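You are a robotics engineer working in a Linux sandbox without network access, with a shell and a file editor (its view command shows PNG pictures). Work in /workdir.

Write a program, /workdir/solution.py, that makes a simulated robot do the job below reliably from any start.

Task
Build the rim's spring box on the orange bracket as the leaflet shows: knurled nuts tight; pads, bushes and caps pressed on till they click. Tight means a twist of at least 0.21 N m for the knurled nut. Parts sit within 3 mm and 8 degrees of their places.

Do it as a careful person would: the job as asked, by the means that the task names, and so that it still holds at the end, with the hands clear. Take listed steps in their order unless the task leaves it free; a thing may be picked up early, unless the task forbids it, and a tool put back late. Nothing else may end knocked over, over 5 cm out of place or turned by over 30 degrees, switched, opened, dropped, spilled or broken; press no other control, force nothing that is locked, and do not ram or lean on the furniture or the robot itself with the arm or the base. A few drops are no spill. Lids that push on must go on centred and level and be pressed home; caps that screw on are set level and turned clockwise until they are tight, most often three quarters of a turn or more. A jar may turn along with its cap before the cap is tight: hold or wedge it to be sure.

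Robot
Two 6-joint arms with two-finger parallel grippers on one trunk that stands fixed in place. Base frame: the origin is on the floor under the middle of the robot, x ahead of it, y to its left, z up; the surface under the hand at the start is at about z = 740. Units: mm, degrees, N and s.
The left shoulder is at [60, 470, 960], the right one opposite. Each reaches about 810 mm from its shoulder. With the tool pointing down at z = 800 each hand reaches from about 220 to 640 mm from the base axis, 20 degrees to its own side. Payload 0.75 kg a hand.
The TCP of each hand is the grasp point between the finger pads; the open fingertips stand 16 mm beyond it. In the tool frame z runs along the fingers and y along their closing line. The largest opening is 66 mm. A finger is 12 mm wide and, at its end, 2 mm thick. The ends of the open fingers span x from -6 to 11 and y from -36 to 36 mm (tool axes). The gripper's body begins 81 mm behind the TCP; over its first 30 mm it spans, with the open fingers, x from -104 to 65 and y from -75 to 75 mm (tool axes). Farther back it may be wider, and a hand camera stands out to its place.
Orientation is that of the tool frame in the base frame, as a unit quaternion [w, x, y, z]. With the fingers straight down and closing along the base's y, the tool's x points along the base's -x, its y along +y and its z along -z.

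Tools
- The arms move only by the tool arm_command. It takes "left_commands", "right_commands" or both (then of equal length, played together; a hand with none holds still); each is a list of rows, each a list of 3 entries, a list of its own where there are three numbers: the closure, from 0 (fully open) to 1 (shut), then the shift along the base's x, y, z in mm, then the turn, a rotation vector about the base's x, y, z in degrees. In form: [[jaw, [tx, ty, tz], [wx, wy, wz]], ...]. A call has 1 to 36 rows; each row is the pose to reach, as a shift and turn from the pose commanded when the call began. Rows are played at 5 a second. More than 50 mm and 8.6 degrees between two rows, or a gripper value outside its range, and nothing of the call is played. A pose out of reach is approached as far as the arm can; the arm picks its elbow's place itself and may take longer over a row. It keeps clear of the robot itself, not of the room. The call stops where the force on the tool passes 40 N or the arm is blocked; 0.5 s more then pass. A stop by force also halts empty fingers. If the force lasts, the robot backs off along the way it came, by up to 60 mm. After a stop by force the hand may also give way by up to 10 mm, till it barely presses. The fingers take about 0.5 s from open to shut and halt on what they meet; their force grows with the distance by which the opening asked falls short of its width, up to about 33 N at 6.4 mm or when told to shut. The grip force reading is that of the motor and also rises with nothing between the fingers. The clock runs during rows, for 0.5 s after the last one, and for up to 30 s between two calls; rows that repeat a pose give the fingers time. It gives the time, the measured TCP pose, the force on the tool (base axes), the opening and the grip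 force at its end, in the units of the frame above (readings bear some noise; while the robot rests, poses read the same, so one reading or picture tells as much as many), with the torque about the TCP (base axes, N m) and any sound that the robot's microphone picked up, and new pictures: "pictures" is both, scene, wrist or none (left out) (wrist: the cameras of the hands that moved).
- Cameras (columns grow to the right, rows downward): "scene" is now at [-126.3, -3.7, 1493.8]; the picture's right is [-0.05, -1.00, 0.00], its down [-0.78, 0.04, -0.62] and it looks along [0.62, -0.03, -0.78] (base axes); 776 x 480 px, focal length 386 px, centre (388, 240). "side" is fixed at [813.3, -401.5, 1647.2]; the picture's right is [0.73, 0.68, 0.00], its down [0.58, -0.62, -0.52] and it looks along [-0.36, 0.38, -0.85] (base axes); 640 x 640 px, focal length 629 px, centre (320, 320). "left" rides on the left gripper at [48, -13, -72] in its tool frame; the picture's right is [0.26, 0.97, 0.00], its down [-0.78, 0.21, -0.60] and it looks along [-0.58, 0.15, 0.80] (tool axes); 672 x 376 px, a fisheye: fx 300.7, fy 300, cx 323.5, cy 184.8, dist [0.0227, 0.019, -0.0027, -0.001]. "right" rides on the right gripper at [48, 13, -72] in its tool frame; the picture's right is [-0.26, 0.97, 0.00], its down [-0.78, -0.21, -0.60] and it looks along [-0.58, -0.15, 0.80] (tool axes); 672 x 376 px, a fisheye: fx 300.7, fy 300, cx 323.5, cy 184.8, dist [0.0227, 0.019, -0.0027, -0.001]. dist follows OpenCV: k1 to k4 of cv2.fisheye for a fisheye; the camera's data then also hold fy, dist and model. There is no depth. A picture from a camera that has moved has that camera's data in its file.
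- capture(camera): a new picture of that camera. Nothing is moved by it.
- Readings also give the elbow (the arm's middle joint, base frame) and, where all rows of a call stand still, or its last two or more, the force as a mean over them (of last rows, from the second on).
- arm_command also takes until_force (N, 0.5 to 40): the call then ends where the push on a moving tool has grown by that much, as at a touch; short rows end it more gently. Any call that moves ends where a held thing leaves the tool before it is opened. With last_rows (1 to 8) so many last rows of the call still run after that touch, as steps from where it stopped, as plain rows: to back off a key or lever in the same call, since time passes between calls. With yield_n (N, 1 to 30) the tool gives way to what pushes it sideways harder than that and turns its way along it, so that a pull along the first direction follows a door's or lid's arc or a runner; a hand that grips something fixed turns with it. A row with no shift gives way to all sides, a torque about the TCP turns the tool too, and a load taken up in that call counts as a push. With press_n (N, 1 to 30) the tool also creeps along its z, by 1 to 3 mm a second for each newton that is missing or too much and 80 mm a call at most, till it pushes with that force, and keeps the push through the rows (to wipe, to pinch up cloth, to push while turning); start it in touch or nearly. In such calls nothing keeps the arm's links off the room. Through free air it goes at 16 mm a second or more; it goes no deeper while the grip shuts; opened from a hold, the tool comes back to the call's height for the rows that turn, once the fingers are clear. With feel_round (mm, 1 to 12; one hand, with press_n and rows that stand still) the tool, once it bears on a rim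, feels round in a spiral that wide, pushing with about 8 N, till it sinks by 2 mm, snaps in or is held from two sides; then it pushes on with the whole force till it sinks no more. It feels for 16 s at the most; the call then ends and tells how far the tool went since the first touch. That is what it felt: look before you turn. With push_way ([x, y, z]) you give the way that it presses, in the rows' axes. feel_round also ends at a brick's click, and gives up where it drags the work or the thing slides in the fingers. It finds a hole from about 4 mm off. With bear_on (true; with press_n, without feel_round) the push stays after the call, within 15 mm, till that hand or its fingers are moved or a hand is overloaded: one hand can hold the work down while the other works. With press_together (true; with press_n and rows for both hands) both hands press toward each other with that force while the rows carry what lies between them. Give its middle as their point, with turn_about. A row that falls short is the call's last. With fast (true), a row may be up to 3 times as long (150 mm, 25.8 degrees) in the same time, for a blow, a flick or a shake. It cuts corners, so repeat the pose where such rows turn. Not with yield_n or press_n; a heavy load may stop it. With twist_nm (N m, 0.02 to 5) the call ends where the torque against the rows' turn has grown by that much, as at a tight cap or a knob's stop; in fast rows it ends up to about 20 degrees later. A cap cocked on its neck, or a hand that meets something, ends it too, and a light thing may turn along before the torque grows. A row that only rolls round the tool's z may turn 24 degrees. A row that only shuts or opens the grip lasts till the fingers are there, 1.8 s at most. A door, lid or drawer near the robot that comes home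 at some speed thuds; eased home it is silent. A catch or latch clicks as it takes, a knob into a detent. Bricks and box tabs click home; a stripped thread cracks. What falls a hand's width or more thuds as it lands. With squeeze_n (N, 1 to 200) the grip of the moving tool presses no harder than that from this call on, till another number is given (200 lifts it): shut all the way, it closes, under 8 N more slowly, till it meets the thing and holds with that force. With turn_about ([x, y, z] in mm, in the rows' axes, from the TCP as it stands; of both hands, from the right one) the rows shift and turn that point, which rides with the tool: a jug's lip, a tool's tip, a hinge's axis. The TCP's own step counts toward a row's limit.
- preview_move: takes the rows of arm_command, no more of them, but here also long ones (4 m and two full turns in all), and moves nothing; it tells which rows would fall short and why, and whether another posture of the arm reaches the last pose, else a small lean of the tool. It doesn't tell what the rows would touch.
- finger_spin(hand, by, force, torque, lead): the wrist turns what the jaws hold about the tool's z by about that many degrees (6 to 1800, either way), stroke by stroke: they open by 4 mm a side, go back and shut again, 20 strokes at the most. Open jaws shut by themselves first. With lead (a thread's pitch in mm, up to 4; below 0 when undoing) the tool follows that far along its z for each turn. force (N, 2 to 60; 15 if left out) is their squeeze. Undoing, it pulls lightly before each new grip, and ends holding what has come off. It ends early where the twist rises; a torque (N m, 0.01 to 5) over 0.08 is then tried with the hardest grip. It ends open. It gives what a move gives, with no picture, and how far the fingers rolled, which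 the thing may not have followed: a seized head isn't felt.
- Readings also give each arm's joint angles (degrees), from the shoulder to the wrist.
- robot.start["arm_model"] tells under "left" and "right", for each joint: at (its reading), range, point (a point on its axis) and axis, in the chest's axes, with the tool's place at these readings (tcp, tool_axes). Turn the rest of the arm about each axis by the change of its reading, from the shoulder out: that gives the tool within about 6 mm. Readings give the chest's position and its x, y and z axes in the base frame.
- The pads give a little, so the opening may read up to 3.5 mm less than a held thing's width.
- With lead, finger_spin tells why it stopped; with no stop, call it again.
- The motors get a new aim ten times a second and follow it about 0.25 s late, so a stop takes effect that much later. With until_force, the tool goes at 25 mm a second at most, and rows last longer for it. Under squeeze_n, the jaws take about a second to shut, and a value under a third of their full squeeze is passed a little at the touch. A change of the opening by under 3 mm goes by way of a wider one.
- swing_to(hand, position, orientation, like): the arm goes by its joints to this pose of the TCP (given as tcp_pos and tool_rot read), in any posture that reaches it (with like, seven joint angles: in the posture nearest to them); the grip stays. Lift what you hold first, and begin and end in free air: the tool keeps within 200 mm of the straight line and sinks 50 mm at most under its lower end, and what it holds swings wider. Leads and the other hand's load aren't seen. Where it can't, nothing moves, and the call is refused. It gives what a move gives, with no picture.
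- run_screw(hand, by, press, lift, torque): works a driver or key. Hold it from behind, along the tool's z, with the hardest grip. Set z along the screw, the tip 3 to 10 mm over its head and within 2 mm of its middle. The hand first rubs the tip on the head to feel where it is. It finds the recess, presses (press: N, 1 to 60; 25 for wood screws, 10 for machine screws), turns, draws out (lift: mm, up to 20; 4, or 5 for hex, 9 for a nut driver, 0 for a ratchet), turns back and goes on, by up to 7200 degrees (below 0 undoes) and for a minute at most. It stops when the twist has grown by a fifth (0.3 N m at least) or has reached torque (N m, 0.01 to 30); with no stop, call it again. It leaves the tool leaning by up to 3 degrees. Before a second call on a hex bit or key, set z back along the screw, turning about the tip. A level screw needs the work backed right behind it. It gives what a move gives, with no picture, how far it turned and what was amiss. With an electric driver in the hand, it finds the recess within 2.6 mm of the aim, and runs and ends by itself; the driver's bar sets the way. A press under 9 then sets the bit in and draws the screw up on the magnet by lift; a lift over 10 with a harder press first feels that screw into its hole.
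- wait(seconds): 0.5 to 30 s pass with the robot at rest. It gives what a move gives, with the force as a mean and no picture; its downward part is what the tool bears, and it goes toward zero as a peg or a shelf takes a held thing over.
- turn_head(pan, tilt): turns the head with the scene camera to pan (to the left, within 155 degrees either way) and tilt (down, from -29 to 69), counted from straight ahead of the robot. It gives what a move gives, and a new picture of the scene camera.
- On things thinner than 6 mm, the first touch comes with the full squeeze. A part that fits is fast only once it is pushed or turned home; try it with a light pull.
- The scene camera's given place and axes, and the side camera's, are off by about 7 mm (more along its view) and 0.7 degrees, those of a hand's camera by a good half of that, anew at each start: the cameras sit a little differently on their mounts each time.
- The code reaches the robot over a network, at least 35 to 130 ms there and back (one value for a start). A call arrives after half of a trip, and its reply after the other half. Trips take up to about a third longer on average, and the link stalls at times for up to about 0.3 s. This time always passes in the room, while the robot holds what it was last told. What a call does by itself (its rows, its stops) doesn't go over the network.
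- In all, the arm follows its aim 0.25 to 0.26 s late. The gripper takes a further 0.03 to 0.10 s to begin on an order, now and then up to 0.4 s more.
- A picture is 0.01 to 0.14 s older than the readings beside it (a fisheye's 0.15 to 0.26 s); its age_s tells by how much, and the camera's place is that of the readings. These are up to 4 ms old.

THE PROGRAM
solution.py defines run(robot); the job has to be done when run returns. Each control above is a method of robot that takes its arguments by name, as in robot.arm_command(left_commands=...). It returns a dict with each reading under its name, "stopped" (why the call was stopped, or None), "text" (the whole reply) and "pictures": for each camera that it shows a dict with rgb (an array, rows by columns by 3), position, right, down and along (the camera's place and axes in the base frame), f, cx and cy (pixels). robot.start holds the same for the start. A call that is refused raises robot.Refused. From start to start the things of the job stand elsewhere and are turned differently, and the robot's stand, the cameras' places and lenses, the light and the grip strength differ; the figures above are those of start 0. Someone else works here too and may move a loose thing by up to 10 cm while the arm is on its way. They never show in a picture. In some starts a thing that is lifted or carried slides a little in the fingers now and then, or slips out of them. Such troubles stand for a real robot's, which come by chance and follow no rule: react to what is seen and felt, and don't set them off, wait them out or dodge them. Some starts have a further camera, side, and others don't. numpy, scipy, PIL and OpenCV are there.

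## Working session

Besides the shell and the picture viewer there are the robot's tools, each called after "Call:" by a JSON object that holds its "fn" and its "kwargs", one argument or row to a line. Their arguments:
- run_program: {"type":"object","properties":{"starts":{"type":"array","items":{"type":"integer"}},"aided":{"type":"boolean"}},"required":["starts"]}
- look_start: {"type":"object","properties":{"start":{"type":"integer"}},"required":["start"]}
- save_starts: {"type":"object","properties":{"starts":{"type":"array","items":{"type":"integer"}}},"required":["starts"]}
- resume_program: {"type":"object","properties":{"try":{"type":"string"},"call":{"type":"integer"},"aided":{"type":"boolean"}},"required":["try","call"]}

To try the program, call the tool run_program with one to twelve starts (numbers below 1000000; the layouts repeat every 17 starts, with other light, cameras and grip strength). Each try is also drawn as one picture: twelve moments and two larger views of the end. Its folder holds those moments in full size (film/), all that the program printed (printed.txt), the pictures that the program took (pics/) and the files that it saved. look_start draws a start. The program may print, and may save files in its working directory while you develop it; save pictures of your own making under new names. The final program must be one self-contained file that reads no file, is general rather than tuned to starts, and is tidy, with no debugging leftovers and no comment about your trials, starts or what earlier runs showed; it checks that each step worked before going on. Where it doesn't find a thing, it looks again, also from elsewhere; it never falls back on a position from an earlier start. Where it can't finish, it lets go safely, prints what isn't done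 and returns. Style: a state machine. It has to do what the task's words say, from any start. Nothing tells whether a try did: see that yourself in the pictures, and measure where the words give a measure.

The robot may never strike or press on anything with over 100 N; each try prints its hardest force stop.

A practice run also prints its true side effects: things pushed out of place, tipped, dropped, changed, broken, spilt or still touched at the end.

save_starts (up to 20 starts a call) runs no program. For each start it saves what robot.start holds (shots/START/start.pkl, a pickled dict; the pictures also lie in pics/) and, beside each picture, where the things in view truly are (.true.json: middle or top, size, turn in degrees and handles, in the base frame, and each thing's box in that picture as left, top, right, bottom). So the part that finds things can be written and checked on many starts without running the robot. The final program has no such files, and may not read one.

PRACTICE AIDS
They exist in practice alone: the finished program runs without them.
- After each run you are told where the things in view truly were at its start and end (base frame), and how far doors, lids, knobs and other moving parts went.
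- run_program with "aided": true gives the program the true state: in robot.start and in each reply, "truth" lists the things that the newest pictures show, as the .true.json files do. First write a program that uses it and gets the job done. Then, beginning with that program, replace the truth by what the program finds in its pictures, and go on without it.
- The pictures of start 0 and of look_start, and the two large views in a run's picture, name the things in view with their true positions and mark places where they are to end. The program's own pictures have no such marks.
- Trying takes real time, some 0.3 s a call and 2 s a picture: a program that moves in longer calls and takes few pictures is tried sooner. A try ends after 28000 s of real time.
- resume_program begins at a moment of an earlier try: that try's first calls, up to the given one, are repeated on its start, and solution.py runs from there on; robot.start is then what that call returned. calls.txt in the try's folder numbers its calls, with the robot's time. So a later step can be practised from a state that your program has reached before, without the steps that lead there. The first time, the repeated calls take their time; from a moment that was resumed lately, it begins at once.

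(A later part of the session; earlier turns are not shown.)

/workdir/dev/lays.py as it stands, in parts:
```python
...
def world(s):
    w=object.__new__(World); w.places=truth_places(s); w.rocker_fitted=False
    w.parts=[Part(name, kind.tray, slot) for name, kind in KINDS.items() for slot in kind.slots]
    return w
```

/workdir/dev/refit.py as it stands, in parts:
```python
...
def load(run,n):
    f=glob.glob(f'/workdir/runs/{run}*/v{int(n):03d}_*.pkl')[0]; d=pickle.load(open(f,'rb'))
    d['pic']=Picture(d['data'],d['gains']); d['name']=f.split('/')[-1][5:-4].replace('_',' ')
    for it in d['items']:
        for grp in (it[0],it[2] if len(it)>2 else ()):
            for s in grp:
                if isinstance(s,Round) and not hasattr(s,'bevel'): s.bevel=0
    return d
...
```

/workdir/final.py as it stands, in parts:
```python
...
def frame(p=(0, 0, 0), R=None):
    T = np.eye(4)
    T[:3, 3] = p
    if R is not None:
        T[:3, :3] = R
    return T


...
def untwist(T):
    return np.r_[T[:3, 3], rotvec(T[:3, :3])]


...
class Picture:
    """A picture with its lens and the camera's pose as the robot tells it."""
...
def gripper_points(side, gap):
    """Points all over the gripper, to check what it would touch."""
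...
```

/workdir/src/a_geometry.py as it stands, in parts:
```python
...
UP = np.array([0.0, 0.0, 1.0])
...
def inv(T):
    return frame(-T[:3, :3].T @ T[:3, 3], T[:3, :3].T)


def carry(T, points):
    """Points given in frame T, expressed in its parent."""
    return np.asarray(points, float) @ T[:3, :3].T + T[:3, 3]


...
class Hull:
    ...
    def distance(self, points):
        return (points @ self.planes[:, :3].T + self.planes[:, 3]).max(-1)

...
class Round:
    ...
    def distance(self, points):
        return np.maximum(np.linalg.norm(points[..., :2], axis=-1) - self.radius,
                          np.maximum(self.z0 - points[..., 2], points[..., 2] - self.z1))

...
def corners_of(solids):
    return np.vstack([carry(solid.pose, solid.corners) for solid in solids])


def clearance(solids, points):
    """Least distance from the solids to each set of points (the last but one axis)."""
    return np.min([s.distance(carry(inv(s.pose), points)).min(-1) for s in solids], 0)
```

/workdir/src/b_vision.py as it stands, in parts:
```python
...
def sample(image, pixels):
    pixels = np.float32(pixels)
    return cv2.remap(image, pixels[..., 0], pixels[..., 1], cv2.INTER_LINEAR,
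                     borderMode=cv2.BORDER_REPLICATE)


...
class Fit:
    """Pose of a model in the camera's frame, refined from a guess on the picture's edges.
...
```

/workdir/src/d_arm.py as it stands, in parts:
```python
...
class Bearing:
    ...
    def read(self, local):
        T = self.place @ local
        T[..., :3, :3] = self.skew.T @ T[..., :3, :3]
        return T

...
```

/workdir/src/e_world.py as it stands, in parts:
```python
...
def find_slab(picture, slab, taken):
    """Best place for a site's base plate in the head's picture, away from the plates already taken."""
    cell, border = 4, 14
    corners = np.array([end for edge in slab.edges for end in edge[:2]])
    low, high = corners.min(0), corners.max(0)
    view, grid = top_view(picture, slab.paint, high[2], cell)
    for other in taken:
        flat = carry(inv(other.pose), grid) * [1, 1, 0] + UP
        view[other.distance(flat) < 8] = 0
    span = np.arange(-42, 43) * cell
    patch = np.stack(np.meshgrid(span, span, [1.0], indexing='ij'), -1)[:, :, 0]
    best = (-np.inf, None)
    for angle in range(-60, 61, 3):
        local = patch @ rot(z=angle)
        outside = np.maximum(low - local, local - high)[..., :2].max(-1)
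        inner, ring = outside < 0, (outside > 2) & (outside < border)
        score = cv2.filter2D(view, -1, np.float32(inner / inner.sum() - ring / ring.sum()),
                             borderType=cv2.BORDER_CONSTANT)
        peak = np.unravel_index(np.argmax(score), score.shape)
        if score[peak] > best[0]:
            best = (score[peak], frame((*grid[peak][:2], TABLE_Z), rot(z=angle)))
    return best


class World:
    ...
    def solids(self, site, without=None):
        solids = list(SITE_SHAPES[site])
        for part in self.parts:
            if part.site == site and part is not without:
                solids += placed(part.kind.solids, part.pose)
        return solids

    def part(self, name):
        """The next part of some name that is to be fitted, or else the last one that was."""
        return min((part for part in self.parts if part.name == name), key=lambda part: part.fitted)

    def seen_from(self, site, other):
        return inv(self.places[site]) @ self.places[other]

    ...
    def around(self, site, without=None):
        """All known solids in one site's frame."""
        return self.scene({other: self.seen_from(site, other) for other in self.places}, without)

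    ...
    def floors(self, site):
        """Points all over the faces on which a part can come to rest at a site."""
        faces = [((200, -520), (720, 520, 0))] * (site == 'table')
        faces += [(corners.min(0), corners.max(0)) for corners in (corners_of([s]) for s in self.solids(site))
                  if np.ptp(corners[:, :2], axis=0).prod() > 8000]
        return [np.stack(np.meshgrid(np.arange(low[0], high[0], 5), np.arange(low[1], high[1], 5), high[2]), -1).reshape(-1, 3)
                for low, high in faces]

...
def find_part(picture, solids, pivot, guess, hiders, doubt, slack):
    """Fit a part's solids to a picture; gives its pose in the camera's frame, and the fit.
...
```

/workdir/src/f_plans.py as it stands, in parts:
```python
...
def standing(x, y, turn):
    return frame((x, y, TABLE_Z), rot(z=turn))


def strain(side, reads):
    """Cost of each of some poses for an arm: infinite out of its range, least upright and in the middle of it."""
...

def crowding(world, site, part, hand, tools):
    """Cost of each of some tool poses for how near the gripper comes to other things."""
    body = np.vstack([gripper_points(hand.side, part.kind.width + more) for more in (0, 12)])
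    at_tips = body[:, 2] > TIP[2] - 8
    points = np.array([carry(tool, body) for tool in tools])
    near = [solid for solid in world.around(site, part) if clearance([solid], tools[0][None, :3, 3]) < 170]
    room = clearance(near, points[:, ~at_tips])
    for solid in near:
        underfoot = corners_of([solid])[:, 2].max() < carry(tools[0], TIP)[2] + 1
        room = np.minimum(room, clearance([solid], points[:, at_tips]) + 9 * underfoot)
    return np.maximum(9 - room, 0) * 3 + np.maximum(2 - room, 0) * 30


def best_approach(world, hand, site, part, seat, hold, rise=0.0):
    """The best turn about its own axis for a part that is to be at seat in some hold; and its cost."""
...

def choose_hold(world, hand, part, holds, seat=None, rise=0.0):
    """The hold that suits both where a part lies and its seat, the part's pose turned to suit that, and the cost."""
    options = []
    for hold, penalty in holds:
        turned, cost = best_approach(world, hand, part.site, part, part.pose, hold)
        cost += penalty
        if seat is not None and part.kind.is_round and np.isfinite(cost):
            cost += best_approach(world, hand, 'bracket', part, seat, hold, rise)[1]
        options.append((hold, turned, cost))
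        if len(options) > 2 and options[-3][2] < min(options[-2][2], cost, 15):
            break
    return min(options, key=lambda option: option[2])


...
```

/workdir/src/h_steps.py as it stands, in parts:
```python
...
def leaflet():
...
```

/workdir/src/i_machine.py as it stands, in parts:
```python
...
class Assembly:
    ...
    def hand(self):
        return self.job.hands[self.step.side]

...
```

```bash
cd /workdir; cat src/i_*.py; cat dev/hooks.py; cat dev/driver3.py; cat S L
```

```text
from h_steps import *  #dev
import traceback, time  #dev

# ----------------------------------------------------------------------------
# The state machine
# ----------------------------------------------------------------------------

State = Enum('State', 'START SURVEY NEXT BRING FETCH REGRASP FIT FIX SECURE CHECK RECOVER SEARCH FINISH DONE')
MOST_SETBACKS = 9


class Attempt:
    """How the present step has gone so far."""

    def __init__(self):
        self.part = None
        self.seat = None            # the entry, turned to suit the hand, once the part has been brought there
        self.last_place = None
        self.maybe_seated = self.on_seat = self.searched = False
        self.setbacks = self.drags = self.checks = 0


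class Assembly:
    """Works through the leaflet. Each state is a method that gives the next state."""

    def __init__(self, robot):
        self.job = Job(robot)
        self.world = self.job.world
        self.steps = leaflet()
        self.now = Attempt()
        self.calibrated = False
        self.doubtful = []

    @property
    def step(self):
        return self.steps[0]

    @property
    def hand(self):
        return self.job.hands[self.step.side]

    def run(self, state=State.START):
        trouble = None
        while state is not State.DONE:
            log('====', state.name, self.steps[0].name if self.steps else '')  #dev
            try:
                state = getattr(self, state.name.lower())()
            except (Trouble, ValueError) as error:
                log('TROUBLE', error if isinstance(error, Trouble) else traceback.format_exc())  #dev
                trouble = error
                self.now.setbacks += 1
                self.now.maybe_seated &= not (state is State.SECURE and isinstance(error, Missing))
                given_up = self.now.setbacks > MOST_SETBACKS or not self.steps
                state = State.DONE if state is State.FINISH else State.FINISH if given_up else State.RECOVER
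        if self.doubtful:
            print('Fitted, but not seen to be home:', ', '.join(self.doubtful))
        if self.steps:
            print(f'Not done, since {trouble}:', ', '.join(step.name for step in self.steps))
        log('END cpu', round(time.process_time()))  #dev

    def start(self):
        for hand in self.job.hands.values():
            hand.opening = FULL_OPENING
            hand.park()
        for hand in self.job.hands.values():
            hand.calibrate()
        self.calibrated = True
        return State.SURVEY

    def survey(self):
        self.job.survey()
        return State.NEXT

    def next(self):
        """See that the bracket stands where the step is done, and choose the part."""
        ckpt(self, 19 - len(self.steps))  #dev
        if not self.steps:
            return State.FINISH

        def astray(place):
            return length(place[:2, 3] - self.step.spot[:2]) > 10 or abs(heading(place)) > 5

        if self.now.drags < 4:
            if any(map(astray, self.job.bracket_places())):
                return State.SURVEY
            if astray(self.world.places['bracket']):
                return State.BRING
        self.now.part = self.now.part or self.world.part(self.step.name)
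        return State.FETCH if self.now.part.site else State.SEARCH

    def bring(self):
        self.now.drags += 1
        for hand in self.job.hands.values():
            hand.park()
        self.job.drag(self.step.spot)
        return State.SURVEY

    def fetch(self):
        job, step, now, hand, part = self.job, self.step, self.now, self.hand, self.now.part
        now.seat, now.maybe_seated = None, now.on_seat
        step.prepare(job, hand, part)
        job.get_bearing(hand, part.site, carry(part.pose @ part.kind.holds[0][0], TIP))
        hold, pose, cost = choose_hold(self.world, hand, part, part.kind.holds, step.entry, step.rise)
        log('hold', part.name, 'tool', rotvec((pose @ hold)[:3, :3] @ pointing(0).T), round(cost, 0))  #dev
        if cost > (BEARABLE_COST if part.strayed else 2 * BEARABLE_COST):
            return State.REGRASP
        part.pose = pose
        job.pick(hand, part, hold)
        if now.on_seat:
            now.seat = frame(step.seat[:3, 3], pose[:3, :3])
            return State.FIX
        step.lift(job, hand)
        return State.FIT

    def regrasp(self):
        """Lay a part that cannot be taken to its seat as it lies in a handier place or attitude."""
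        job, step, part = self.job, self.step, self.now.part
        self.now.setbacks += 1
        for hand in job.hands.values():
            job.come_clear(hand)
            hand.park()
        if not part.kind.is_round or self.now.setbacks > MOST_SETBACKS:
            raise Trouble(f'the {part.name} is out of reach')

        def onward(pose):
            return choose_hold(self.world, self.hand, Part(part.name, 'table', pose), part.kind.holds, step.entry, step.rise)[2]

        hand, hold, berth, last_hold = plan_regrasp(self.world, list(job.hands.values()), part, onward)
        part.pose = best_approach(self.world, hand, part.site, part, part.pose, hold)[0]
        job.pick(hand, part, hold)
        hand.rise(30)
        job.lay_down(hand, [berth], last_hold)
        self.now.last_place = berth[:3, 3]
        return State.SEARCH

    def fit(self):
        job, step, now = self.job, self.step, self.now
        job.link.clicked, now.maybe_seated = False, True
        now.seat = job.carry_to(self.hand, step.entry, step.rise)
        job.engage(self.hand, now.seat, step.rise, step.nose)
        return State.FIX

    def fix(self):
        self.step.fix(self.job, self.hand, self.now.seat)
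        self.now.on_seat = True
        return State.SECURE

    def secure(self):
        self.step.secure(self.job, self.hand, self.now.part)
        return State.CHECK

    def check(self):
        """Look whether the part sits on its seat, and go on to the next step if it does."""
        step, now = self.step, self.now
        now.checks += 1
        self.hand.rise()
        off = self.job.inspect(self.hand, now.part, step.seat, (-6, 6))
        if off is None and not now.searched:
            raise Missing(f'the {step.name} is not on its seat')
        if off is None or off * np.sign(step.rise) > step.leeway:
            log('CHECK DOUBTS', step.name, off)  #dev
            if off is not None and now.checks < 4:
                return self.mend(off)
            self.doubtful.append(step.name)
        now.part.site, now.part.pose, now.part.fitted = 'bracket', step.seat, True
        self.job.link.clicked = False
        self.steps.pop(0)
        self.now = Attempt()
        return State.NEXT

    def mend(self, off):
        """The state in which a part that stands so far off its seat is dealt with."""
        part, self.now.on_seat = self.now.part, True
        part.site, part.pose = 'bracket', self.step.seat @ frame(off * UP)
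        return State.FETCH if self.step.needs_taking(self.job, off) else State.SECURE

    def recover(self):
        """After a setback: try again with a part that is still held, else get the hands clear and search."""
        job, step, now, part = self.job, self.step, self.now, self.now.part
        ckpt(self, f'trouble{job.link.calls}')  #dev
        for hand in job.hands.values():
            keep('trouble_' + hand.side, hand.photograph(), []) if not hand.parked else 0  #dev
            hand.relax()
            if hand.load:
                now.last_place = hand.pose[:3, 3] * [1, 1, 0]
                if not hand.holding:
                    part.site = hand.load = None
                elif job.link.clicked and now.seat is not None:
                    return State.FIX
                else:
                    if now.seat is not None:
                        job.withdraw(hand, now.seat, step.rise)
                    now.on_seat = False
                    if hand is self.hand and (now.setbacks % 2 or not part.kind.is_round):
                        return State.FIT
                    job.lay_down(hand, berths(self.world, part))
                    now.maybe_seated = False
        if part and part.site:
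            now.last_place = self.world.on_table(part.site, part.pose, part)
        for hand in job.hands.values():
            job.come_clear(hand)
        return State.SEARCH if part else State.SURVEY if self.calibrated else State.START

    def search(self):
        """Find the step's part again: on its seat, if it has been there, or wherever it has got to."""
        job, step, now, hand, part = self.job, self.step, self.now, self.hand, self.now.part
        was_on_seat, now.on_seat, part.site = now.on_seat, False, None
        if now.maybe_seated:
            hand.opening = FULL_OPENING
            job.other(hand).park()
            hand.travel(job.viewpoint(hand, 'bracket', step.seat[:3, 3], 85))
            now.maybe_seated = now.setbacks < 6
            off = job.inspect(hand, part, step.seat, step.span)
            if off is not None:
                now.maybe_seated = True
                return self.mend(off)
        if part.name == 'rocker':
            part.site, part.pose = 'rocker', frame()
            return State.SURVEY
        if job.hunt(part, now.last_place):
            return State.NEXT
        if not was_on_seat:
            raise Missing(f'the {part.name} is nowhere to be seen')
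        now.searched = now.maybe_seated = True
        job.get_bearing(hand, 'bracket', step.seat[:3, 3])
        return self.mend(0.0)

    def finish(self):
        """Put down what is still held, and bring the hands clear."""
        for hand in self.job.hands.values():
            hand.relax()
            if hand.holding:
                if self.now.seat is not None:
                    self.job.withdraw(hand, self.now.seat, self.step.rise)
                self.job.lay_down(hand, berths(self.world, hand.load))
            hand.load = None
            self.job.come_clear(hand)
            hand.park()
        keep('end', self.world.head_picture(0, 48), [])  #dev
        return State.DONE


def run(robot):
    Assembly(robot).run()
"""dev-only logging"""
import pickle, numpy as np, time
np.set_printoptions(precision=1,suppress=True,linewidth=220)
N=[0]; LINK=[None]; TRUTH=[None]
def log(*a):
    t=LINK[0].latest['time'] if LINK[0] else 0
    with open('log.txt','a') as f: print(f'[{t:6.1f} #{LINK[0].calls if LINK[0] else 0}]',*a,file=f)
def keep(tag,picture,items,**more):
    N[0]+=1
    name=f'v{N[0]:03d}_{tag.replace(" ","_")}'
    pickle.dump(dict(data=picture.data,gains=picture.gains,items=items,truth=TRUTH[0],**more),open(name+'.pkl','wb'))
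    return name
def ckpt(m,tag):
    l=m.job.link; r,l.robot=l.robot,None; full=l.latest; l.latest={k:v for k,v in full.items() if k!='pictures'}
    pickle.dump(m,open(f'ck_{tag}.pkl','wb')); l.robot,l.latest=r,full
    log('CKPT',tag,'call',l.calls)
def restore(robot,run,tag):
    import glob
    m=pickle.load(open(sorted(glob.glob(f"/workdir/runs/{run}*/ck_{tag}.pkl"),key=len)[0],'rb')); m.job.link.robot=robot; LINK[0]=m.job.link
    import c_kit
    for p in m.world.parts: p.kind=c_kit.KINDS[p.name]
    return m
def said(r):
    return ' | '.join(l for l in r['text'].split('\n') if not l.startswith(('left_','right_','chest','head ','time','left joints','right joints','stops so far')))

NAMES={'bush':'bush','pad':'pad','rocker':'rocker','pin':'hinge pin','pin cap':'pin cap','cup':'cup','spring':'spring','keeper':'keeper','washer':'washer','nut':'nut','thread cap':'thread cap'}
def truth(name):
    t=TRUTH[0]
    if not t: return ''
    if isinstance(t,dict): t=t.get('things',t)
    try: return 'TRUE '+' '.join(str([round(v,1) for v in x['centre']])+('T%d'%x['tilt'] if x.get('tilt',0)>6 else '') for x in t if x['name'].endswith(name)).replace(', ',',')
    except Exception as e: return 'TRUE? '+str(t)[:300]
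import sys; sys.path.insert(0,'/workdir/src')
from i_machine import *
#!/bin/bash
# S run : one-line summary of each start
for d in $(ls -d /workdir/runs/$1*|sort -V); do echo "$(basename $d) steps=$(grep -E 'CKPT [0-9]+ ' $d/log.txt|tail -1|awk '{print $(NF-2)}') $(grep -E 'TROUBLE|Error|DOUBTS' $d/log.txt | sed 's/^\[ *\([0-9]*\)[.0-9]* #\([0-9]*\)\]/#\2/; s/TROUBLE //; s/; the commanded.*//; s/stopped: stopped in row//' | cut -c1-${W:-95} | head -${N:-6} | tr '\n' '|')"; done
#!/bin/bash
# L run [from-pattern] [grep -v pattern]
f=$(ls -d /workdir/runs/$1*|head -1)/log.txt
sed -n "/${2:-.}/,\$p" $f | sed 's/ spread \[[^]]*\]//; s/  */ /g; s/\[ /[/g; s/ \]/]/g; s/^\[[0-9.]* #\([0-9]*\)\]/\1/' | grep -Ev "${3:-NOTHING}|^ *File|^ *~|^ *\^" | cut -c1-${W:-150}
```

```bash
cd /workdir; cat dev/lays.py; ls dev; ls runs | sed 's/_start.*//' | sort -u | tr '\n' ' '; ls shots | tr '\n' ' '; df -h /workdir | tail -1
```

```text
import sys,json,glob; sys.path.insert(0,'/workdir/src')
from f_plans import *
def truth_places(s):
    th={}
    for f in glob.glob(f'/workdir/shots/{s}/pics/*.true.json'):
        for t in json.load(open(f))['things']: th[(t['name'],tuple(t['centre']))]=t
    by=lambda n:[t for k,t in th.items() if k[0]==n]
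    P={}
    b=by('rim bracket')[0]; P['bracket']=standing(*b['centre'][:2],b['yaw']+90)
    b=by('rocker plate')[0]; P['rocker']=standing(*b['centre'][:2],b['yaw']+90)@frame((-5,0,0))
    c=by('spring cup'); P['left tray']=standing(*np.mean([t['centre'][:2] for t in c],0),c[0]['yaw']+90)@frame((-26,0,0))
    c=by('spring keeper'); P['right tray']=standing(*np.mean([t['centre'][:2] for t in c],0),c[0]['yaw']+90)@frame((-53.3,50,0))
    b=by('hinge pin')[0]; P['rack']=standing(*b['centre'][:2],b['yaw'])
    return P
def world(s):
    w=object.__new__(World); w.places=truth_places(s); w.rocker_fitted=False
    w.parts=[Part(name, kind.tray, slot) for name, kind in KINDS.items() for slot in kind.slots]
    return w
__pycache__
base.py
bundle.py
driver1.py
driver2.py
driver3.py
fing0.py
fing1.py
fing2.py
geo1.py
geo2.py
hooks.py
kin.py
lays.py
refit.py
rough.py
show.py
t_bias.py
t_cap.py
t_corr.py
t_hold.py
t_rack.py
t_slide.py
t_survey.py
t_tow.py
tab.py
viz.py
002 003 004 005 006 007 008 009 010 011 012 013 014 015 016 017 018 019 020 021 022 023 024 025 026 027 028 029 030 031 032 033 034 035 036 037 038 039 040 041 042 043 0 1 10 11 12 13 14 15 16 2 3 4 5 6 7 8 9 /dev/vda        252G  5.6G   76G   7% /
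```

```bash
cd /workdir; sed -i "s/w.places=truth_places(s); w.rocker_fitted=False/w.places={'table':frame(TABLE_Z*UP),**truth_places(s)}/" dev/lays.py
cat > dev/t_plan.py <<'E'
import sys,time,pickle; sys.path.insert(0,'/workdir/dev')
from lays import *
from h_steps import *
class H:
    def __init__(s,side): s.side=side; s.bearings={}; s.offset=np.zeros(3); s.skew=np.eye(3)
for s in range(17):
    w=world(s); hands={k:H(k) for k in SHOULDERS}
    out=[]; t=time.process_time()
    for st in leaflet():
        w.places['bracket']=standing(*st.spot)
        for h in hands.values(): h.bearings.clear()
        p=w.part(st.name); h=hands[st.side]
        if st.name=='pin cap':
            hold,pose,c=choose_hold(w,hands['right'],p,CAP_END_HOLDS); out.append(f'capend {c:.0f}')
            berth=w.seen_from('table','bracket')@frame((135,-10,9),rot(z=30)@TO_LEFT)
            b,c=best_approach(w,hands['right'],'table',p,berth,hold); out.append(f'lay {c:.0f}')
            p.site,p.pose='table',berth
        hold,pose,c=choose_hold(w,h,p,p.kind.holds,st.entry,st.rise)
        out.append(f'{st.name[:6]} {c:.0f}')
        p.site,p.pose,p.fitted='bracket',st.seat,True
    print(s,', '.join(out),round(time.process_time()-t,1))
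E
python3 dev/t_plan.py
```

```text
Still running in the background as job /tmp/bash_jobs.1000/5d45b4035bb7 (pid 6832).
```

```bash
cat /tmp/bash_jobs.1000/5d45b4035bb7/stdout /tmp/bash_jobs.1000/5d45b4035bb7/stderr; top -b -n1 | head -15
```

```text
top - 23:41:13 up  6:55,  0 users,  load average: 1.15, 0.99, 0.56
Tasks: 75 total, 2 running, 73 sleep, 0 d-sleep, 0 stopped, 0 zombie
%Cpu(s): 47.6 us,  4.8 sy,  0.0 ni, 45.2 id,  0.0 wa,  0.0 hi,  0.0 si,  2.4 st 
MiB Mem :   3987.3 total,   3602.9 free,    394.2 used,    216.3 buff/cache     
MiB Swap:      0.0 total,      0.0 free,      0.0 used.   3593.1 avail Mem 

  PID USER      PR  NI    VIRT    RES    SHR S  %CPU  %MEM     TIME+ COMMAND
 6836 agent     20   0  474116  85684  44764 R 102.4   2.1  10:02.47 python3.13
    1 root      10 -10   68236  13688   9836 S   0.0   0.3   2:00.50 process_a+
    2 root      20   0       0      0      0 S   0.0   0.0   0:00.00 kthreadd
    3 root      20   0       0      0      0 S   0.0   0.0   0:00.00 pool_work+
    4 root       0 -20       0      0      0 I   0.0   0.0   0:00.00 kworker/R+
    5 root       0 -20       0      0      0 I   0.0   0.0   0:00.00 kworker/R+
    6 root       0 -20       0      0      0 I   0.0   0.0   0:00.00 kworker/R+
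    7 root       0 -20       0      0      0 I   0.0   0.0   0:00.00 kworker/R+
```

```bash
kill -- -$(cat /tmp/bash_jobs.1000/5d45b4035bb7/pid); cd /workdir; sed -i 's/for s in range(17):/for s in map(int,sys.argv[1:]):/' dev/t_plan.py; timeout 200 python3 -m cProfile -s cumtime dev/t_plan.py 0 | head -40 | cut -c1-400
```

```text
0 bush 4, bush 4, pad 13, pad 14, rocker 23, pin 9, capend 14, lay 4, pin ca 32, cup 4, cup 6, spring 8, spring 4, keeper 3, keeper 0, washer 8, washer 5, nut 4, nut 0, thread 20, thread 17 43.5
         3375390 function calls (3360757 primitive calls) in 45.503 seconds

   Ordered by: cumulative time

   ncalls  tottime  percall  cumtime  percall filename:lineno(function)
    387/1    0.009    0.000   45.505   45.505 {built-in method builtins.exec}
        1    0.001    0.001   45.505   45.505 t_plan.py:1(<module>)
      198    0.094    0.000   44.199    0.223 f_plans.py:100(best_approach)
       20    0.003    0.000   44.148    2.207 f_plans.py:115(choose_hold)
      723    1.603    0.002   43.685    0.060 f_plans.py:87(crowding)
    71865    0.784    0.000   39.381    0.001 a_geometry.py:238(clearance)
    22433    8.404    0.000   14.761    0.001 a_geometry.py:128(distance)
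   242568   11.623    0.000   11.623    0.000 {method 'reduce' of 'numpy.ufunc' objects}
    40694    1.996    0.000   10.041    0.000 a_geometry.py:162(distance)
   124714    8.551    0.000    8.646    0.000 a_geometry.py:41(carry)
    41893    3.839    0.000    8.065    0.000 _linalg.py:2623(norm)
    38877    0.124    0.000    6.511    0.000 {method 'max' of 'numpy.ndarray' objects}
    38892    0.061    0.000    6.387    0.000 _methods.py:41(_amax)
    92626    1.603    0.000    3.237    0.000 a_geometry.py:37(inv)
       56    0.008    0.000    2.674    0.048 __init__.py:1(<module>)
    93864    0.571    0.000    1.650    0.000 a_geometry.py:29(frame)
    71865    0.265    0.000    1.621    0.000 fromnumeric.py:3190(min)
    71880    0.497    0.000    1.357    0.000 fromnumeric.py:69(_wrapreduction)
    478/3    0.008    0.000    1.296    0.432 <frozen importlib._bootstrap>:1349(_find_and_load)
    477/3    0.005    0.000    1.296    0.432 <frozen importlib._bootstrap>:1304(_find_and_load_unlocked)
    458/3    0.004    0.000    1.294    0.431 <frozen importlib._bootstrap>:911(_load_unlocked)
    373/3    0.003    0.000    1.294    0.431 <frozen importlib._bootstrap_external>:1017(exec_module)
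   1131/8    0.007    0.000    1.292    0.162 <frozen importlib._bootstrap>:480(_call_with_frames_removed)
        1    0.000    0.000    1.256    1.256 lays.py:1(<module>)
        1    0.000    0.000    1.236    1.236 f_plans.py:1(<module>)
        1    0.000    0.000    1.225    1.225 e_world.py:1(<module>)
        1    0.000    0.000    1.211    1.211 d_arm.py:1(<module>)
        1    0.001    0.001    1.201    1.201 c_kit.py:1(<module>)
        1    0.000    0.000    1.125    1.125 b_vision.py:1(<module>)
        1    0.000    0.000    1.117    1.117 a_geometry.py:1(<module>)
      723    0.013    0.000    1.113    0.002 e_world.py:79(around)
    93904    0.786    0.000    1.079    0.000 _twodim_base_impl.py:176(eye)
    88287    0.192    0.000    1.028    0.000 {method 'min' of 'numpy.ndarray' objects}
      723    0.050    0.000    0.958    0.001 e_world.py:74(scene)
```

```bash
cd /workdir; python3 - <<'E'
import re
p='src/f_plans.py'; s=open(p).read()
a=s.index('def crowding('); b=s.index('def choose_hold(')
s=s[:a]+'''def crowding(things, bounds, body, tools):
    """Cost of each of some tool poses for how near the gripper's body comes to things, which lie within bounds."""
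    wanted = 9.0
    points = np.vstack([carry(tool, body) for tool in tools])
    x, y, z = points.T.copy()
    lows, highs = bounds[:, 0] - wanted, bounds[:, 1] + wanted
    room = np.full(len(tools), wanted)
    for k in np.flatnonzero(((lows < points.max(0)) & (highs > points.min(0))).all(1)):
        near = np.flatnonzero((z < highs[k, 2]) & (x > lows[k, 0]) & (x < highs[k, 0]) & (y > lows[k, 1]) & (y < highs[k, 1]))
        if len(near):
            tool, point = np.divmod(near, len(body))
            underfoot = (bounds[k, 1, 2] < carry(tools[0], TIP)[2] + 1) & (body[point, 2] > TIP[2] - 8)
            np.minimum.at(room, tool, things[k].distance(carry(inv(things[k].pose), points[near])) + wanted * underfoot)
    return (wanted - room) * 3 + np.maximum(2 - room, 0) * 30


def best_approach(world, hand, site, part, seat, hold, rise=0.0):
    """The best turn about its own axis for a part that is to be at seat in some hold; and its cost."""
    bearing = world.bearing(hand, site)
    seats = seat @ part.kind.turns
    costs = np.maximum(strain(hand.side, bearing.read(seats @ hold)),
                       strain(hand.side, bearing.read(frame(10 * UP) @ seats @ frame(rise * UP) @ hold)))
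    best = (seat, np.inf)
    if np.isinf(costs).all():
        return best
    things = [solid for solid in world.around(site, part) if not isinstance(solid, Hole)]
    bounds = np.array([bounds_of(solid) for solid in things])
    body = np.vstack([gripper_points(hand.side, part.kind.width + more) for more in (0, 12)])
    for batch in np.array_split(np.argsort(costs), max(len(costs) // 6, 1)):
        if costs[batch[0]] >= best[1]:
            break
        total = costs[batch] + crowding(things, bounds, body, seats[batch] @ hold)
        best = min(best, (seats[batch[np.argmin(total)]], total.min()), key=lambda option: option[1])
    return best


'''+s[b:]
open(p,'w').write(s)
p='src/a_geometry.py'; s=open(p).read()
s=s.replace('''def clearance(solids''','''def bounds_of(solid):
    corners = carry(solid.pose, solid.corners)
    return corners.min(0), corners.max(0)


def clearance(solids''')
open(p,'w').write(s)
p='src/e_world.py'; s=open(p).read()
s=s.replace('''        faces += [(corners.min(0), corners.max(0)) for corners in (corners_of([s]) for s in self.solids(site))
                  if np.ptp(corners[:, :2], axis=0).prod() > 8000]
''','''        faces += [(low, high) for low, high in map(bounds_of, self.solids(site)) if (high - low)[:2].prod() > 8000]
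''')
s=s.replace('''    corners = np.array([end for edge in slab.edges for end in edge[:2]])
    low, high = corners.min(0), corners.max(0)
''','''    low, high = slab.corners.min(0), slab.corners.max(0)
''')
open(p,'w').write(s)
E
export OMP_NUM_THREADS=1 OPENBLAS_NUM_THREADS=1; timeout 280 python3 -u dev/t_plan.py 0 1 2 3 4 5 6 7 8 > /tmp/a.txt & timeout 280 python3 -u dev/t_plan.py 9 10 11 12 13 14 15 16 > /tmp/b.txt; wait; cat /tmp/a.txt /tmp/b.txt
```

```text
0 bush 4, bush 4, pad 13, pad 14, rocker 23, pin 9, capend 14, lay 4, pin ca 32, cup 4, cup 6, spring 8, spring 4, keeper 3, keeper 0, washer 8, washer 5, nut 4, nut 0, thread 20, thread 17 3.2
1 bush 4, bush 4, pad 13, pad 14, rocker 44, pin 8, capend 33, lay 6, pin ca 32, cup 4, cup 6, spring 10, spring 4, keeper 3, keeper 0, washer 8, washer 5, nut 4, nut 0, thread 20, thread 17 3.7
2 bush 4, bush 4, pad 13, pad 14, rocker 48, pin 13, capend 23, lay 4, pin ca 32, cup 3, cup 6, spring 7, spring 4, keeper 3, keeper 0, washer 8, washer 5, nut 4, nut 0, thread 20, thread 17 3.6
3 bush 4, bush 3, pad 13, pad 14, rocker 37, pin 5, capend 3, lay 4, pin ca 32, cup 3, cup 6, spring 7, spring 4, keeper 3, keeper 0, washer 8, washer 5, nut 4, nut 0, thread 20, thread 17 3.9
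4 bush 4, bush 3, pad 13, pad 14, rocker 39, pin 10, capend 36, lay 5, pin ca 32, cup 3, cup 6, spring 8, spring 4, keeper 3, keeper 0, washer 8, washer 5, nut 5, nut 0, thread 20, thread 17 3.8
5 bush 4, bush 4, pad 13, pad 14, rocker 34, pin 15, capend 29, lay 4, pin ca 32, cup 4, cup 6, spring 10, spring 4, keeper 3, keeper 0, washer 8, washer 5, nut 3, nut 0, thread 20, thread 17 3.2
6 bush 4, bush 3, pad 13, pad 14, rocker 38, pin 14, capend 34, lay 4, pin ca 32, cup 4, cup 6, spring 10, spring 6, keeper 3, keeper 0, washer 8, washer 5, nut 4, nut 0, thread 20, thread 17 3.2
7 bush 4, bush 3, pad 13, pad 14, rocker 23, pin 9, capend 18, lay 4, pin ca 32, cup 3, cup 6, spring 15, spring 10, keeper 4, keeper 2, washer 8, washer 5, nut 4, nut 0, thread 20, thread 17 3.2
8 bush 4, bush 3, pad 13, pad 13, rocker 46, pin 11, capend 26, lay 5, pin ca 32, cup 4, cup 6, spring 13, spring 8, keeper 3, keeper 0, washer 8, washer 5, nut 4, nut 0, thread 20, thread 17 3.0
9 bush 4, bush 3, pad 13, pad 14, rocker 33, pin 10, capend 32, lay 4, pin ca 32, cup 3, cup 6, spring 11, spring 7, keeper 3, keeper 0, washer 8, washer 5, nut 4, nut 0, thread 20, thread 17 3.0
10 bush 4, bush 3, pad 13, pad 14, rocker 26, pin 6, capend 5, lay 4, pin ca 32, cup 3, cup 6, spring 7, spring 4, keeper 3, keeper 0, washer 8, washer 5, nut 4, nut 0, thread 20, thread 17 3.2
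11 bush 4, bush 3, pad 13, pad 15, rocker 34, pin 10, capend 23, lay 4, pin ca 32, cup 3, cup 6, spring 8, spring 4, keeper 3, keeper 0, washer 8, washer 5, nut 4, nut 0, thread 20, thread 17 3.6
12 bush 4, bush 3, pad 13, pad 14, rocker 33, pin 10, capend 23, lay 4, pin ca 32, cup 3, cup 6, spring 7, spring 4, keeper 3, keeper 0, washer 8, washer 5, nut 4, nut 0, thread 20, thread 17 3.3
13 bush 4, bush 4, pad 13, pad 14, rocker 45, pin 11, capend 26, lay 4, pin ca 32, cup 3, cup 6, spring 11, spring 7, keeper 3, keeper 0, washer 8, washer 5, nut 4, nut 0, thread 20, thread 17 3.2
14 bush 4, bush 4, pad 13, pad 14, rocker 30, pin 9, capend 10, lay 4, pin ca 32, cup 3, cup 6, spring 7, spring 4, keeper 3, keeper 0, washer 8, washer 5, nut 4, nut 0, thread 20, thread 17 3.2
15 bush 4, bush 3, pad 13, pad 14, rocker 35, pin 10, capend 8, lay 4, pin ca 32, cup 4, cup 6, spring 7, spring 4, keeper 3, keeper 0, washer 8, washer 5, nut 4, nut 0, thread 20, thread 17 3.2
16 bush 4, bush 3, pad 13, pad 14, rocker 34, pin 4, capend 4, lay 4, pin ca 32, cup 3, cup 6, spring 7, spring 4, keeper 3, keeper 0, washer 8, washer 5, nut 4, nut 0, thread 20, thread 17 3.2
```

```bash
cd /workdir; cat dev/show.py; cat dev/viz.py; ls runs/043_start3* | head -5; ls -d runs/043*; ls runs/043_start3*/ | grep pkl | sed 's/v[0-9]*_//' | sort | uniq -c
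```

```text
"""show.py rundir cols scale [crop=x0,y0,x1,y1] [raw] ids... -> m.png"""
import sys,glob; sys.path.insert(0,'/workdir/dev')
from viz import *
from e_world import *
run=sorted(glob.glob(f"/workdir/runs/{sys.argv[1]}*"))[0]; cols=int(sys.argv[2]); sc=float(sys.argv[3]); ims=[]; crop=None; raw=False
for a in sys.argv[4:]:
    if a.startswith('crop='): crop=[int(v) for v in a[5:].split(',')]; continue
    if a=='raw': raw=True; continue
    if a=='over': raw=False; continue
    r=run
    if ':' in a: r=sorted(glob.glob("/workdir/runs/"+a.split(":")[0]+"*"))[0]; a=a.split(':')[1]
    f=glob.glob(f'{r}/v{int(a):03d}_*.pkl')[0]; d=pickle.load(open(f,'rb'))
    pic=Picture(d['data'],d['gains']); S=max(sc,1)
    im=overlay(pic,[] if raw else d['items'],S)
    if pic.fisheye: im=im[::-1,::-1]
    if crop: im=im[int(crop[1]*S):int(crop[3]*S),int(crop[0]*S):int(crop[2]*S)]
    im=np.ascontiguousarray(im)
    if sc<1: im=cv2.resize(im,None,fx=sc,fy=sc,interpolation=cv2.INTER_AREA)
    cv2.putText(im,f.split('/')[-1][:-4],(4,14),0,0.45,(255,255,0),1); ims.append(im)
mont(ims,cols,flip=False)
import sys; sys.path.insert(0,'/workdir/src')
from b_vision import *
import pickle
from PIL import Image
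np.set_printoptions(precision=2,suppress=True,linewidth=200)
def overlay(pic,items,sc=2,match=False):
    im=cv2.resize(pic.data['rgb'],None,fx=sc,fy=sc,interpolation=cv2.INTER_CUBIC)
    for it in items:
        solids,pose=it[:2]; hid=it[2] if len(it)>2 else ()
        e=Edges(pic,solids,pose,hid,1.5)
        if not len(e.points): continue
        px,n=e.in_picture(pic,pose)
        for p,b in zip(px,e.bold):
            q=np.round((p+.5)*sc-.5).astype(int); im[q[1],q[0]:q[0]+1]=(0,255,0) if b else (0,255,255)
            if sc>=2: im[q[1]:q[1]+2,q[0]:q[0]+2]=(0,255,0) if b else (0,255,255)
    return im
def mont(ims,cols,name='/workdir/m.png',flip=True):
    if flip: ims=[i[::-1,::-1] for i in ims]
    h=max(i.shape[0] for i in ims);w=max(i.shape[1] for i in ims)
    W=np.zeros((h*((len(ims)+cols-1)//cols),w*cols,3),np.uint8)
    for k,i in enumerate(ims): W[(k//cols)*h:(k//cols)*h+i.shape[0],(k%cols)*w:(k%cols)*w+i.shape[1]]=i
    Image.fromarray(W).save(name)
def Tq(st,h):
    q=st[h+'_tool_rot']; return frame(st[h+'_tcp_pos'],Rotation.from_quat([q[1],q[2],q[3],q[0]]).as_matrix())
calls.txt
ck_0.pkl
ck_1.pkl
ck_10.pkl
ck_11.pkl
runs/043_start0
runs/043_start1
runs/043_start10
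runs/043_start11
runs/043_start2
runs/043_start3
runs/043_start4
runs/043_start5
runs/043_start6
runs/043_start7
runs/043_start8
runs/043_start9
      1 after_right.pkl
    117 bracket.pkl
     20 bush.pkl
      2 cal.pkl
      1 ck_0.pkl
      1 ck_1.pkl
      1 ck_10.pkl
      1 ck_11.pkl
      1 ck_12.pkl
      1 ck_13.pkl
      1 ck_14.pkl
      1 ck_15.pkl
      1 ck_2.pkl
      1 ck_3.pkl
      1 ck_4.pkl
      1 ck_5.pkl
      1 ck_6.pkl
      1 ck_7.pkl
      1 ck_8.pkl
      1 ck_9.pkl
      1 ck_trouble687.pkl
     13 cup.pkl
      1 end.pkl
     24 keeper.pkl
     19 left_tray.pkl
      8 nut.pkl
     15 pad.pkl
     22 pin.pkl
     13 pin_cap.pkl
      6 rack.pkl
     22 right_tray.pkl
      8 rocker.pkl
     21 spring.pkl
      4 survey.pkl
      1 trouble_left.pkl
      1 trouble_right.pkl
     14 washer.pkl
```

```bash
cd /workdir; cat > dev/t_cover.py <<'E'
import sys,glob,collections; sys.path.insert(0,'/workdir/dev')
from viz import *
from e_world import *
res=collections.defaultdict(list)
for f in sorted(glob.glob('/workdir/runs/043*/v*.pkl')):
    name=f.split('/')[-1][5:-4].replace('_',' ')
    if name not in KINDS or name=='rocker': continue
    d=pickle.load(open(f,'rb')); solids,pose,hid=d['items'][0]
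    if len(hid)<8: continue   # in-hand
    pic=Picture(d['data'],d['gains'])
    fit=Fit(pic,solids,pose,(1,1,.3,.3,.3,.3),hid,reaches=(3,3),step=1.0)
    res[name].append((fit.cover,fit.share,f.split('/')[-2][4:]+':'+f.split('/')[-1][1:4],len(hid)))
for k,v in res.items():
    v.sort(); print(k,len(v),'cover lows',[(round(c,2),round(float(s),2),n) for c,s,n,_ in v[:5]],'med',round(v[len(v)//2][0],2),'share lows',sorted(round(float(s),2) for _,s,_,_ in v)[:5])
E
timeout 500 python3 dev/t_cover.py
```

```text
Traceback (most recent call last):
  File "/workdir/dev/t_cover.py", line 11, in <module>
    fit=Fit(pic,solids,pose,(1,1,.3,.3,.3,.3),hid,reaches=(3,3),step=1.0)
  File "/workdir/src/b_vision.py", line 185, in __init__
    self.cover = float(edges.paint_along(picture, pixels - 3.5 * normals)[edges.bold].mean())
                       ~~~~~~~~~~~~~~~~~^^^^^^^^^^^^^^^^^^^^^^^^^^^^^^^^^
  File "/workdir/src/b_vision.py", line 128, in paint_along
    values[mine] = sample(picture.likeness(paint), pixels[mine])
    ~~~~~~^^^^^^
TypeError: NumPy boolean array indexing assignment requires a 0 or 1-dimensional input, input has 2 dimensions
```

```bash
cd /workdir; python3 - <<'E'
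p='src/b_vision.py'; s=open(p).read()
s=s.replace('''    return cv2.remap(image, pixels[..., 0], pixels[..., 1], cv2.INTER_LINEAR,
                     borderMode=cv2.BORDER_REPLICATE)''','''    values = cv2.remap(image, pixels[..., 0], pixels[..., 1], cv2.INTER_LINEAR, borderMode=cv2.BORDER_REPLICATE)
    return values.reshape(pixels.shape[:-1] + image.shape[2:])''')
open(p,'w').write(s)
E
timeout 500 python3 dev/t_cover.py
```

```text
bush 54 cover lows [(0.75, 0.99, 'start0:059'), (0.77, 0.94, 'start1:075'), (0.77, 0.93, 'start11:053'), (0.8, 0.95, 'start10:064'), (0.81, 0.92, 'start6:053')] med 0.91 share lows [0.88, 0.89, 0.91, 0.91, 0.91]
pad 54 cover lows [(0.97, 0.97, 'start3:097'), (0.99, 0.88, 'start11:081'), (0.99, 1.0, 'start9:056'), (0.99, 1.0, 'start7:080'), (0.99, 0.84, 'start11:067')] med 1.0 share lows [0.84, 0.88, 0.9, 0.92, 0.92]
pin 42 cover lows [(0.37, 0.33, 'start0:149'), (0.38, 0.33, 'start0:161'), (0.39, 0.43, 'start7:160'), (0.39, 0.29, 'start7:150'), (0.4, 0.33, 'start11:132')] med 0.68 share lows [0.29, 0.33, 0.33, 0.33, 0.36]
pin cap 12 cover lows [(0.84, 0.78, 'start11:134'), (0.92, 0.93, 'start11:136'), (0.94, 0.94, 'start0:151'), (0.95, 0.93, 'start0:153'), (0.97, 0.93, 'start7:154')] med 0.99 share lows [0.76, 0.78, 0.8, 0.81, 0.82]
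cup 8 cover lows [(0.79, 0.65, 'start3:202'), (0.82, 0.71, 'start10:202'), (0.85, 0.73, 'start3:188'), (0.87, 0.76, 'start10:184'), (0.98, 0.93, 'start10:174')] med 0.98 share lows [0.65, 0.71, 0.73, 0.76, 0.92]
spring 12 cover lows [(0.79, 0.67, 'start3:223'), (0.8, 0.66, 'start3:241'), (0.87, 0.71, 'start10:229'), (0.92, 0.67, 'start10:252'), (0.93, 0.96, 'start3:205')] med 0.97 share lows [0.66, 0.67, 0.67, 0.71, 0.9]
keeper 12 cover lows [(0.32, 0.62, 'start10:275'), (0.35, 0.77, 'start3:264'), (0.37, 0.62, 'start10:279'), (0.37, 0.71, 'start10:277'), (0.38, 0.62, 'start10:256')] med 0.39 share lows [0.53, 0.56, 0.62, 0.62, 0.62]
washer 12 cover lows [(1.0, 0.86, 'start3:291'), (1.0, 0.91, 'start10:312'), (1.0, 0.92, 'start10:324'), (1.0, 0.99, 'start3:307'), (1.0, 1.0, 'start10:296')] med 1.0 share lows [0.86, 0.91, 0.92, 0.99, 1.0]
nut 5 cover lows [(0.73, 0.91, 'start10:328'), (0.78, 0.53, 'start10:358'), (0.79, 0.92, 'start10:326'), (0.83, 0.96, 'start3:311'), (0.89, 0.93, 'start3:309')] med 0.79 share lows [0.53, 0.91, 0.92, 0.93, 0.96]
```

```bash
cd /workdir; python3 dev/show.py 043_start10 3 2 crop=200,90,470,310 raw 256 275 279 043_start3:260 043_start3:264 043_start3:279 over 043_start0:149 043_start7:160 043_start11:132
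```

```text
(no output)
```

View /workdir/m.png

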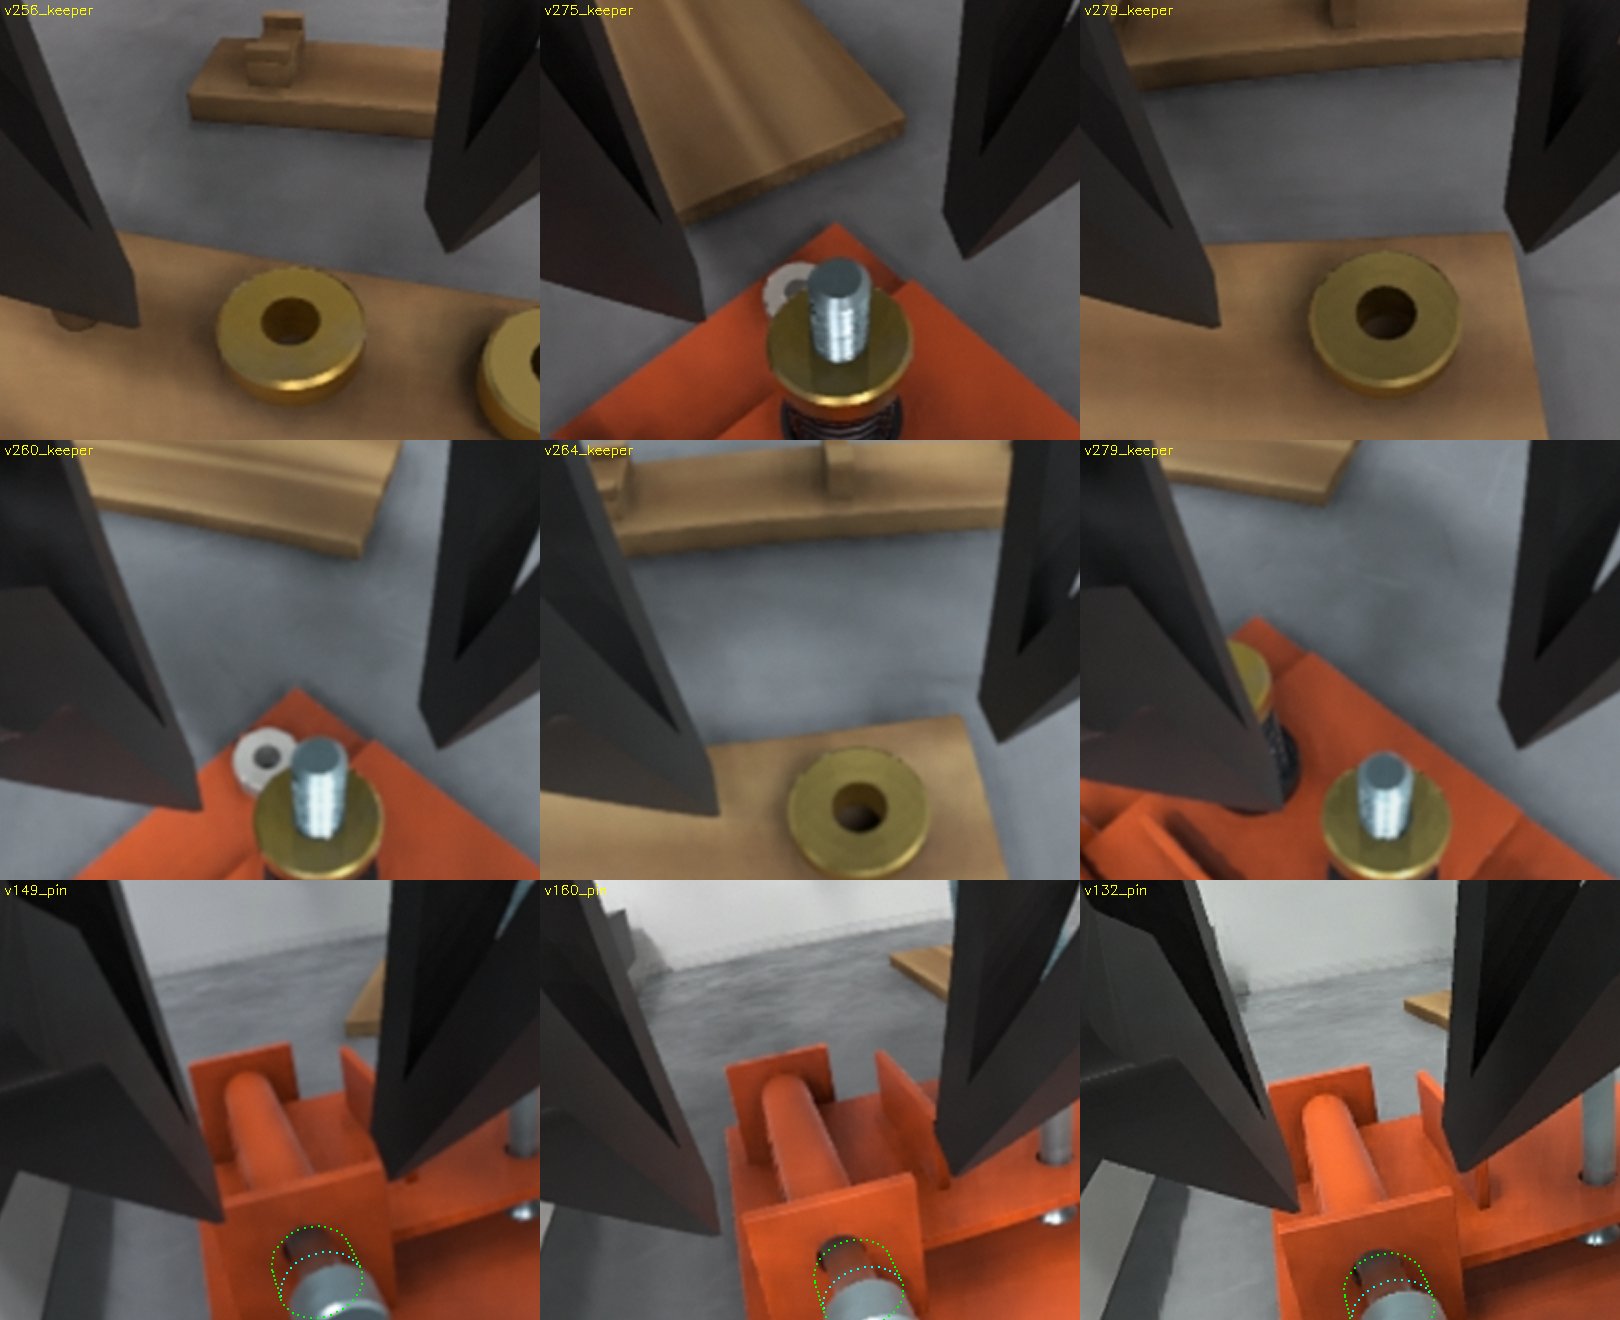

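```bash
cd /workdir; cat > dev/t_face.py <<'E'
import sys,glob,collections,os; sys.path.insert(0,'/workdir/dev')
from viz import *
from e_world import *
import e_world; e_world.log=lambda *a:None; e_world.keep=lambda *a,**k:None
for run,v,name,z in [('043_start3',260,'keeper',68.5),('043_start3',279,'keeper',68.5),('043_start10',275,'keeper',68.5),('043_start10',294,'keeper',68.5),('043_start10',358,'nut',83.5),('043_start3',291,'washer',81.5),('043_start3',307,'washer',81.5)]:
    d=pickle.load(open(glob.glob(f'/workdir/runs/{run}/v{v:03d}_*')[0],'rb')); b=pickle.load(open(glob.glob(f'/workdir/runs/{run}/v{v-1:03d}_*')[0],'rb'))
    solids,pose,hid=d['items'][0]; seen=b['items'][0][1]
    pic=Picture(d['data'],d['gains']); loc=inv(seen)@pose
    seat=frame((22,28*np.sign(loc[1,3]),z))
    for span in ((-6,6),(-3,108-z)):
        half, guess = np.ptp(span) / 2, seen @ seat @ frame(np.mean(span) * UP)
        found, fit = find_part(pic, KINDS[name].face, frame(), guess, hid, (1.5, 1.5, half, 0, 0, 0), (0.7, 0.7, half, 1, 1, 1))
        print(run,v,name,untwist(inv(seen@seat)@found),round(fit.share,2),round(fit.cover,2),fit.count)
E
timeout 500 python3 dev/t_face.py
```

```text
043_start3 260 keeper [ 0.    0.73 -1.91 -0.45  0.08  0.  ] 0.82 0.46 72
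043_start3 260 keeper [ 0.    0.73 -1.9  -0.44  0.09  0.  ] 0.82 0.46 71
043_start3 279 keeper [ 0.78 -0.1   6.98  0.01  0.39 -0.  ] 0.54 0.31 51
043_start3 279 keeper [ 0.35 -0.22  8.7   0.09  0.2  -0.  ] 0.51 0.27 52
043_start10 275 keeper [ 0.01  0.92  4.94 -0.42  0.13 -0.  ] 0.55 0.43 47
043_start10 275 keeper [-0.13  0.88  6.71 -0.43  0.01  0.  ] 0.51 0.36 43
043_start10 294 keeper [-0.33  1.28 -1.53 -0.66 -0.01  0.  ] 0.88 0.55 73
043_start10 294 keeper [-0.31  1.23 -1.08 -0.62 -0.01  0.  ] 0.84 0.53 69
043_start10 358 nut [-0.25 -0.11 -0.33 -0.17 -0.12 -0.  ] 0.89 1.0 68
043_start10 358 nut [-0.27 -0.13 -0.25 -0.16 -0.12 -0.  ] 0.89 1.0 68
043_start3 291 washer [-0.38 -0.4   0.21  0.01  0.   -0.  ] 0.77 1.0 50
043_start3 291 washer [-0.42 -0.47  0.5   0.01  0.01 -0.  ] 0.8 1.0 53
043_start3 307 washer [-0.37 -0.2   4.9   0.03  0.08  0.  ] 0.99 1.0 66
043_start3 307 washer [-0.45 -0.27  5.26  0.02  0.09  0.  ] 0.99 1.0 66
```

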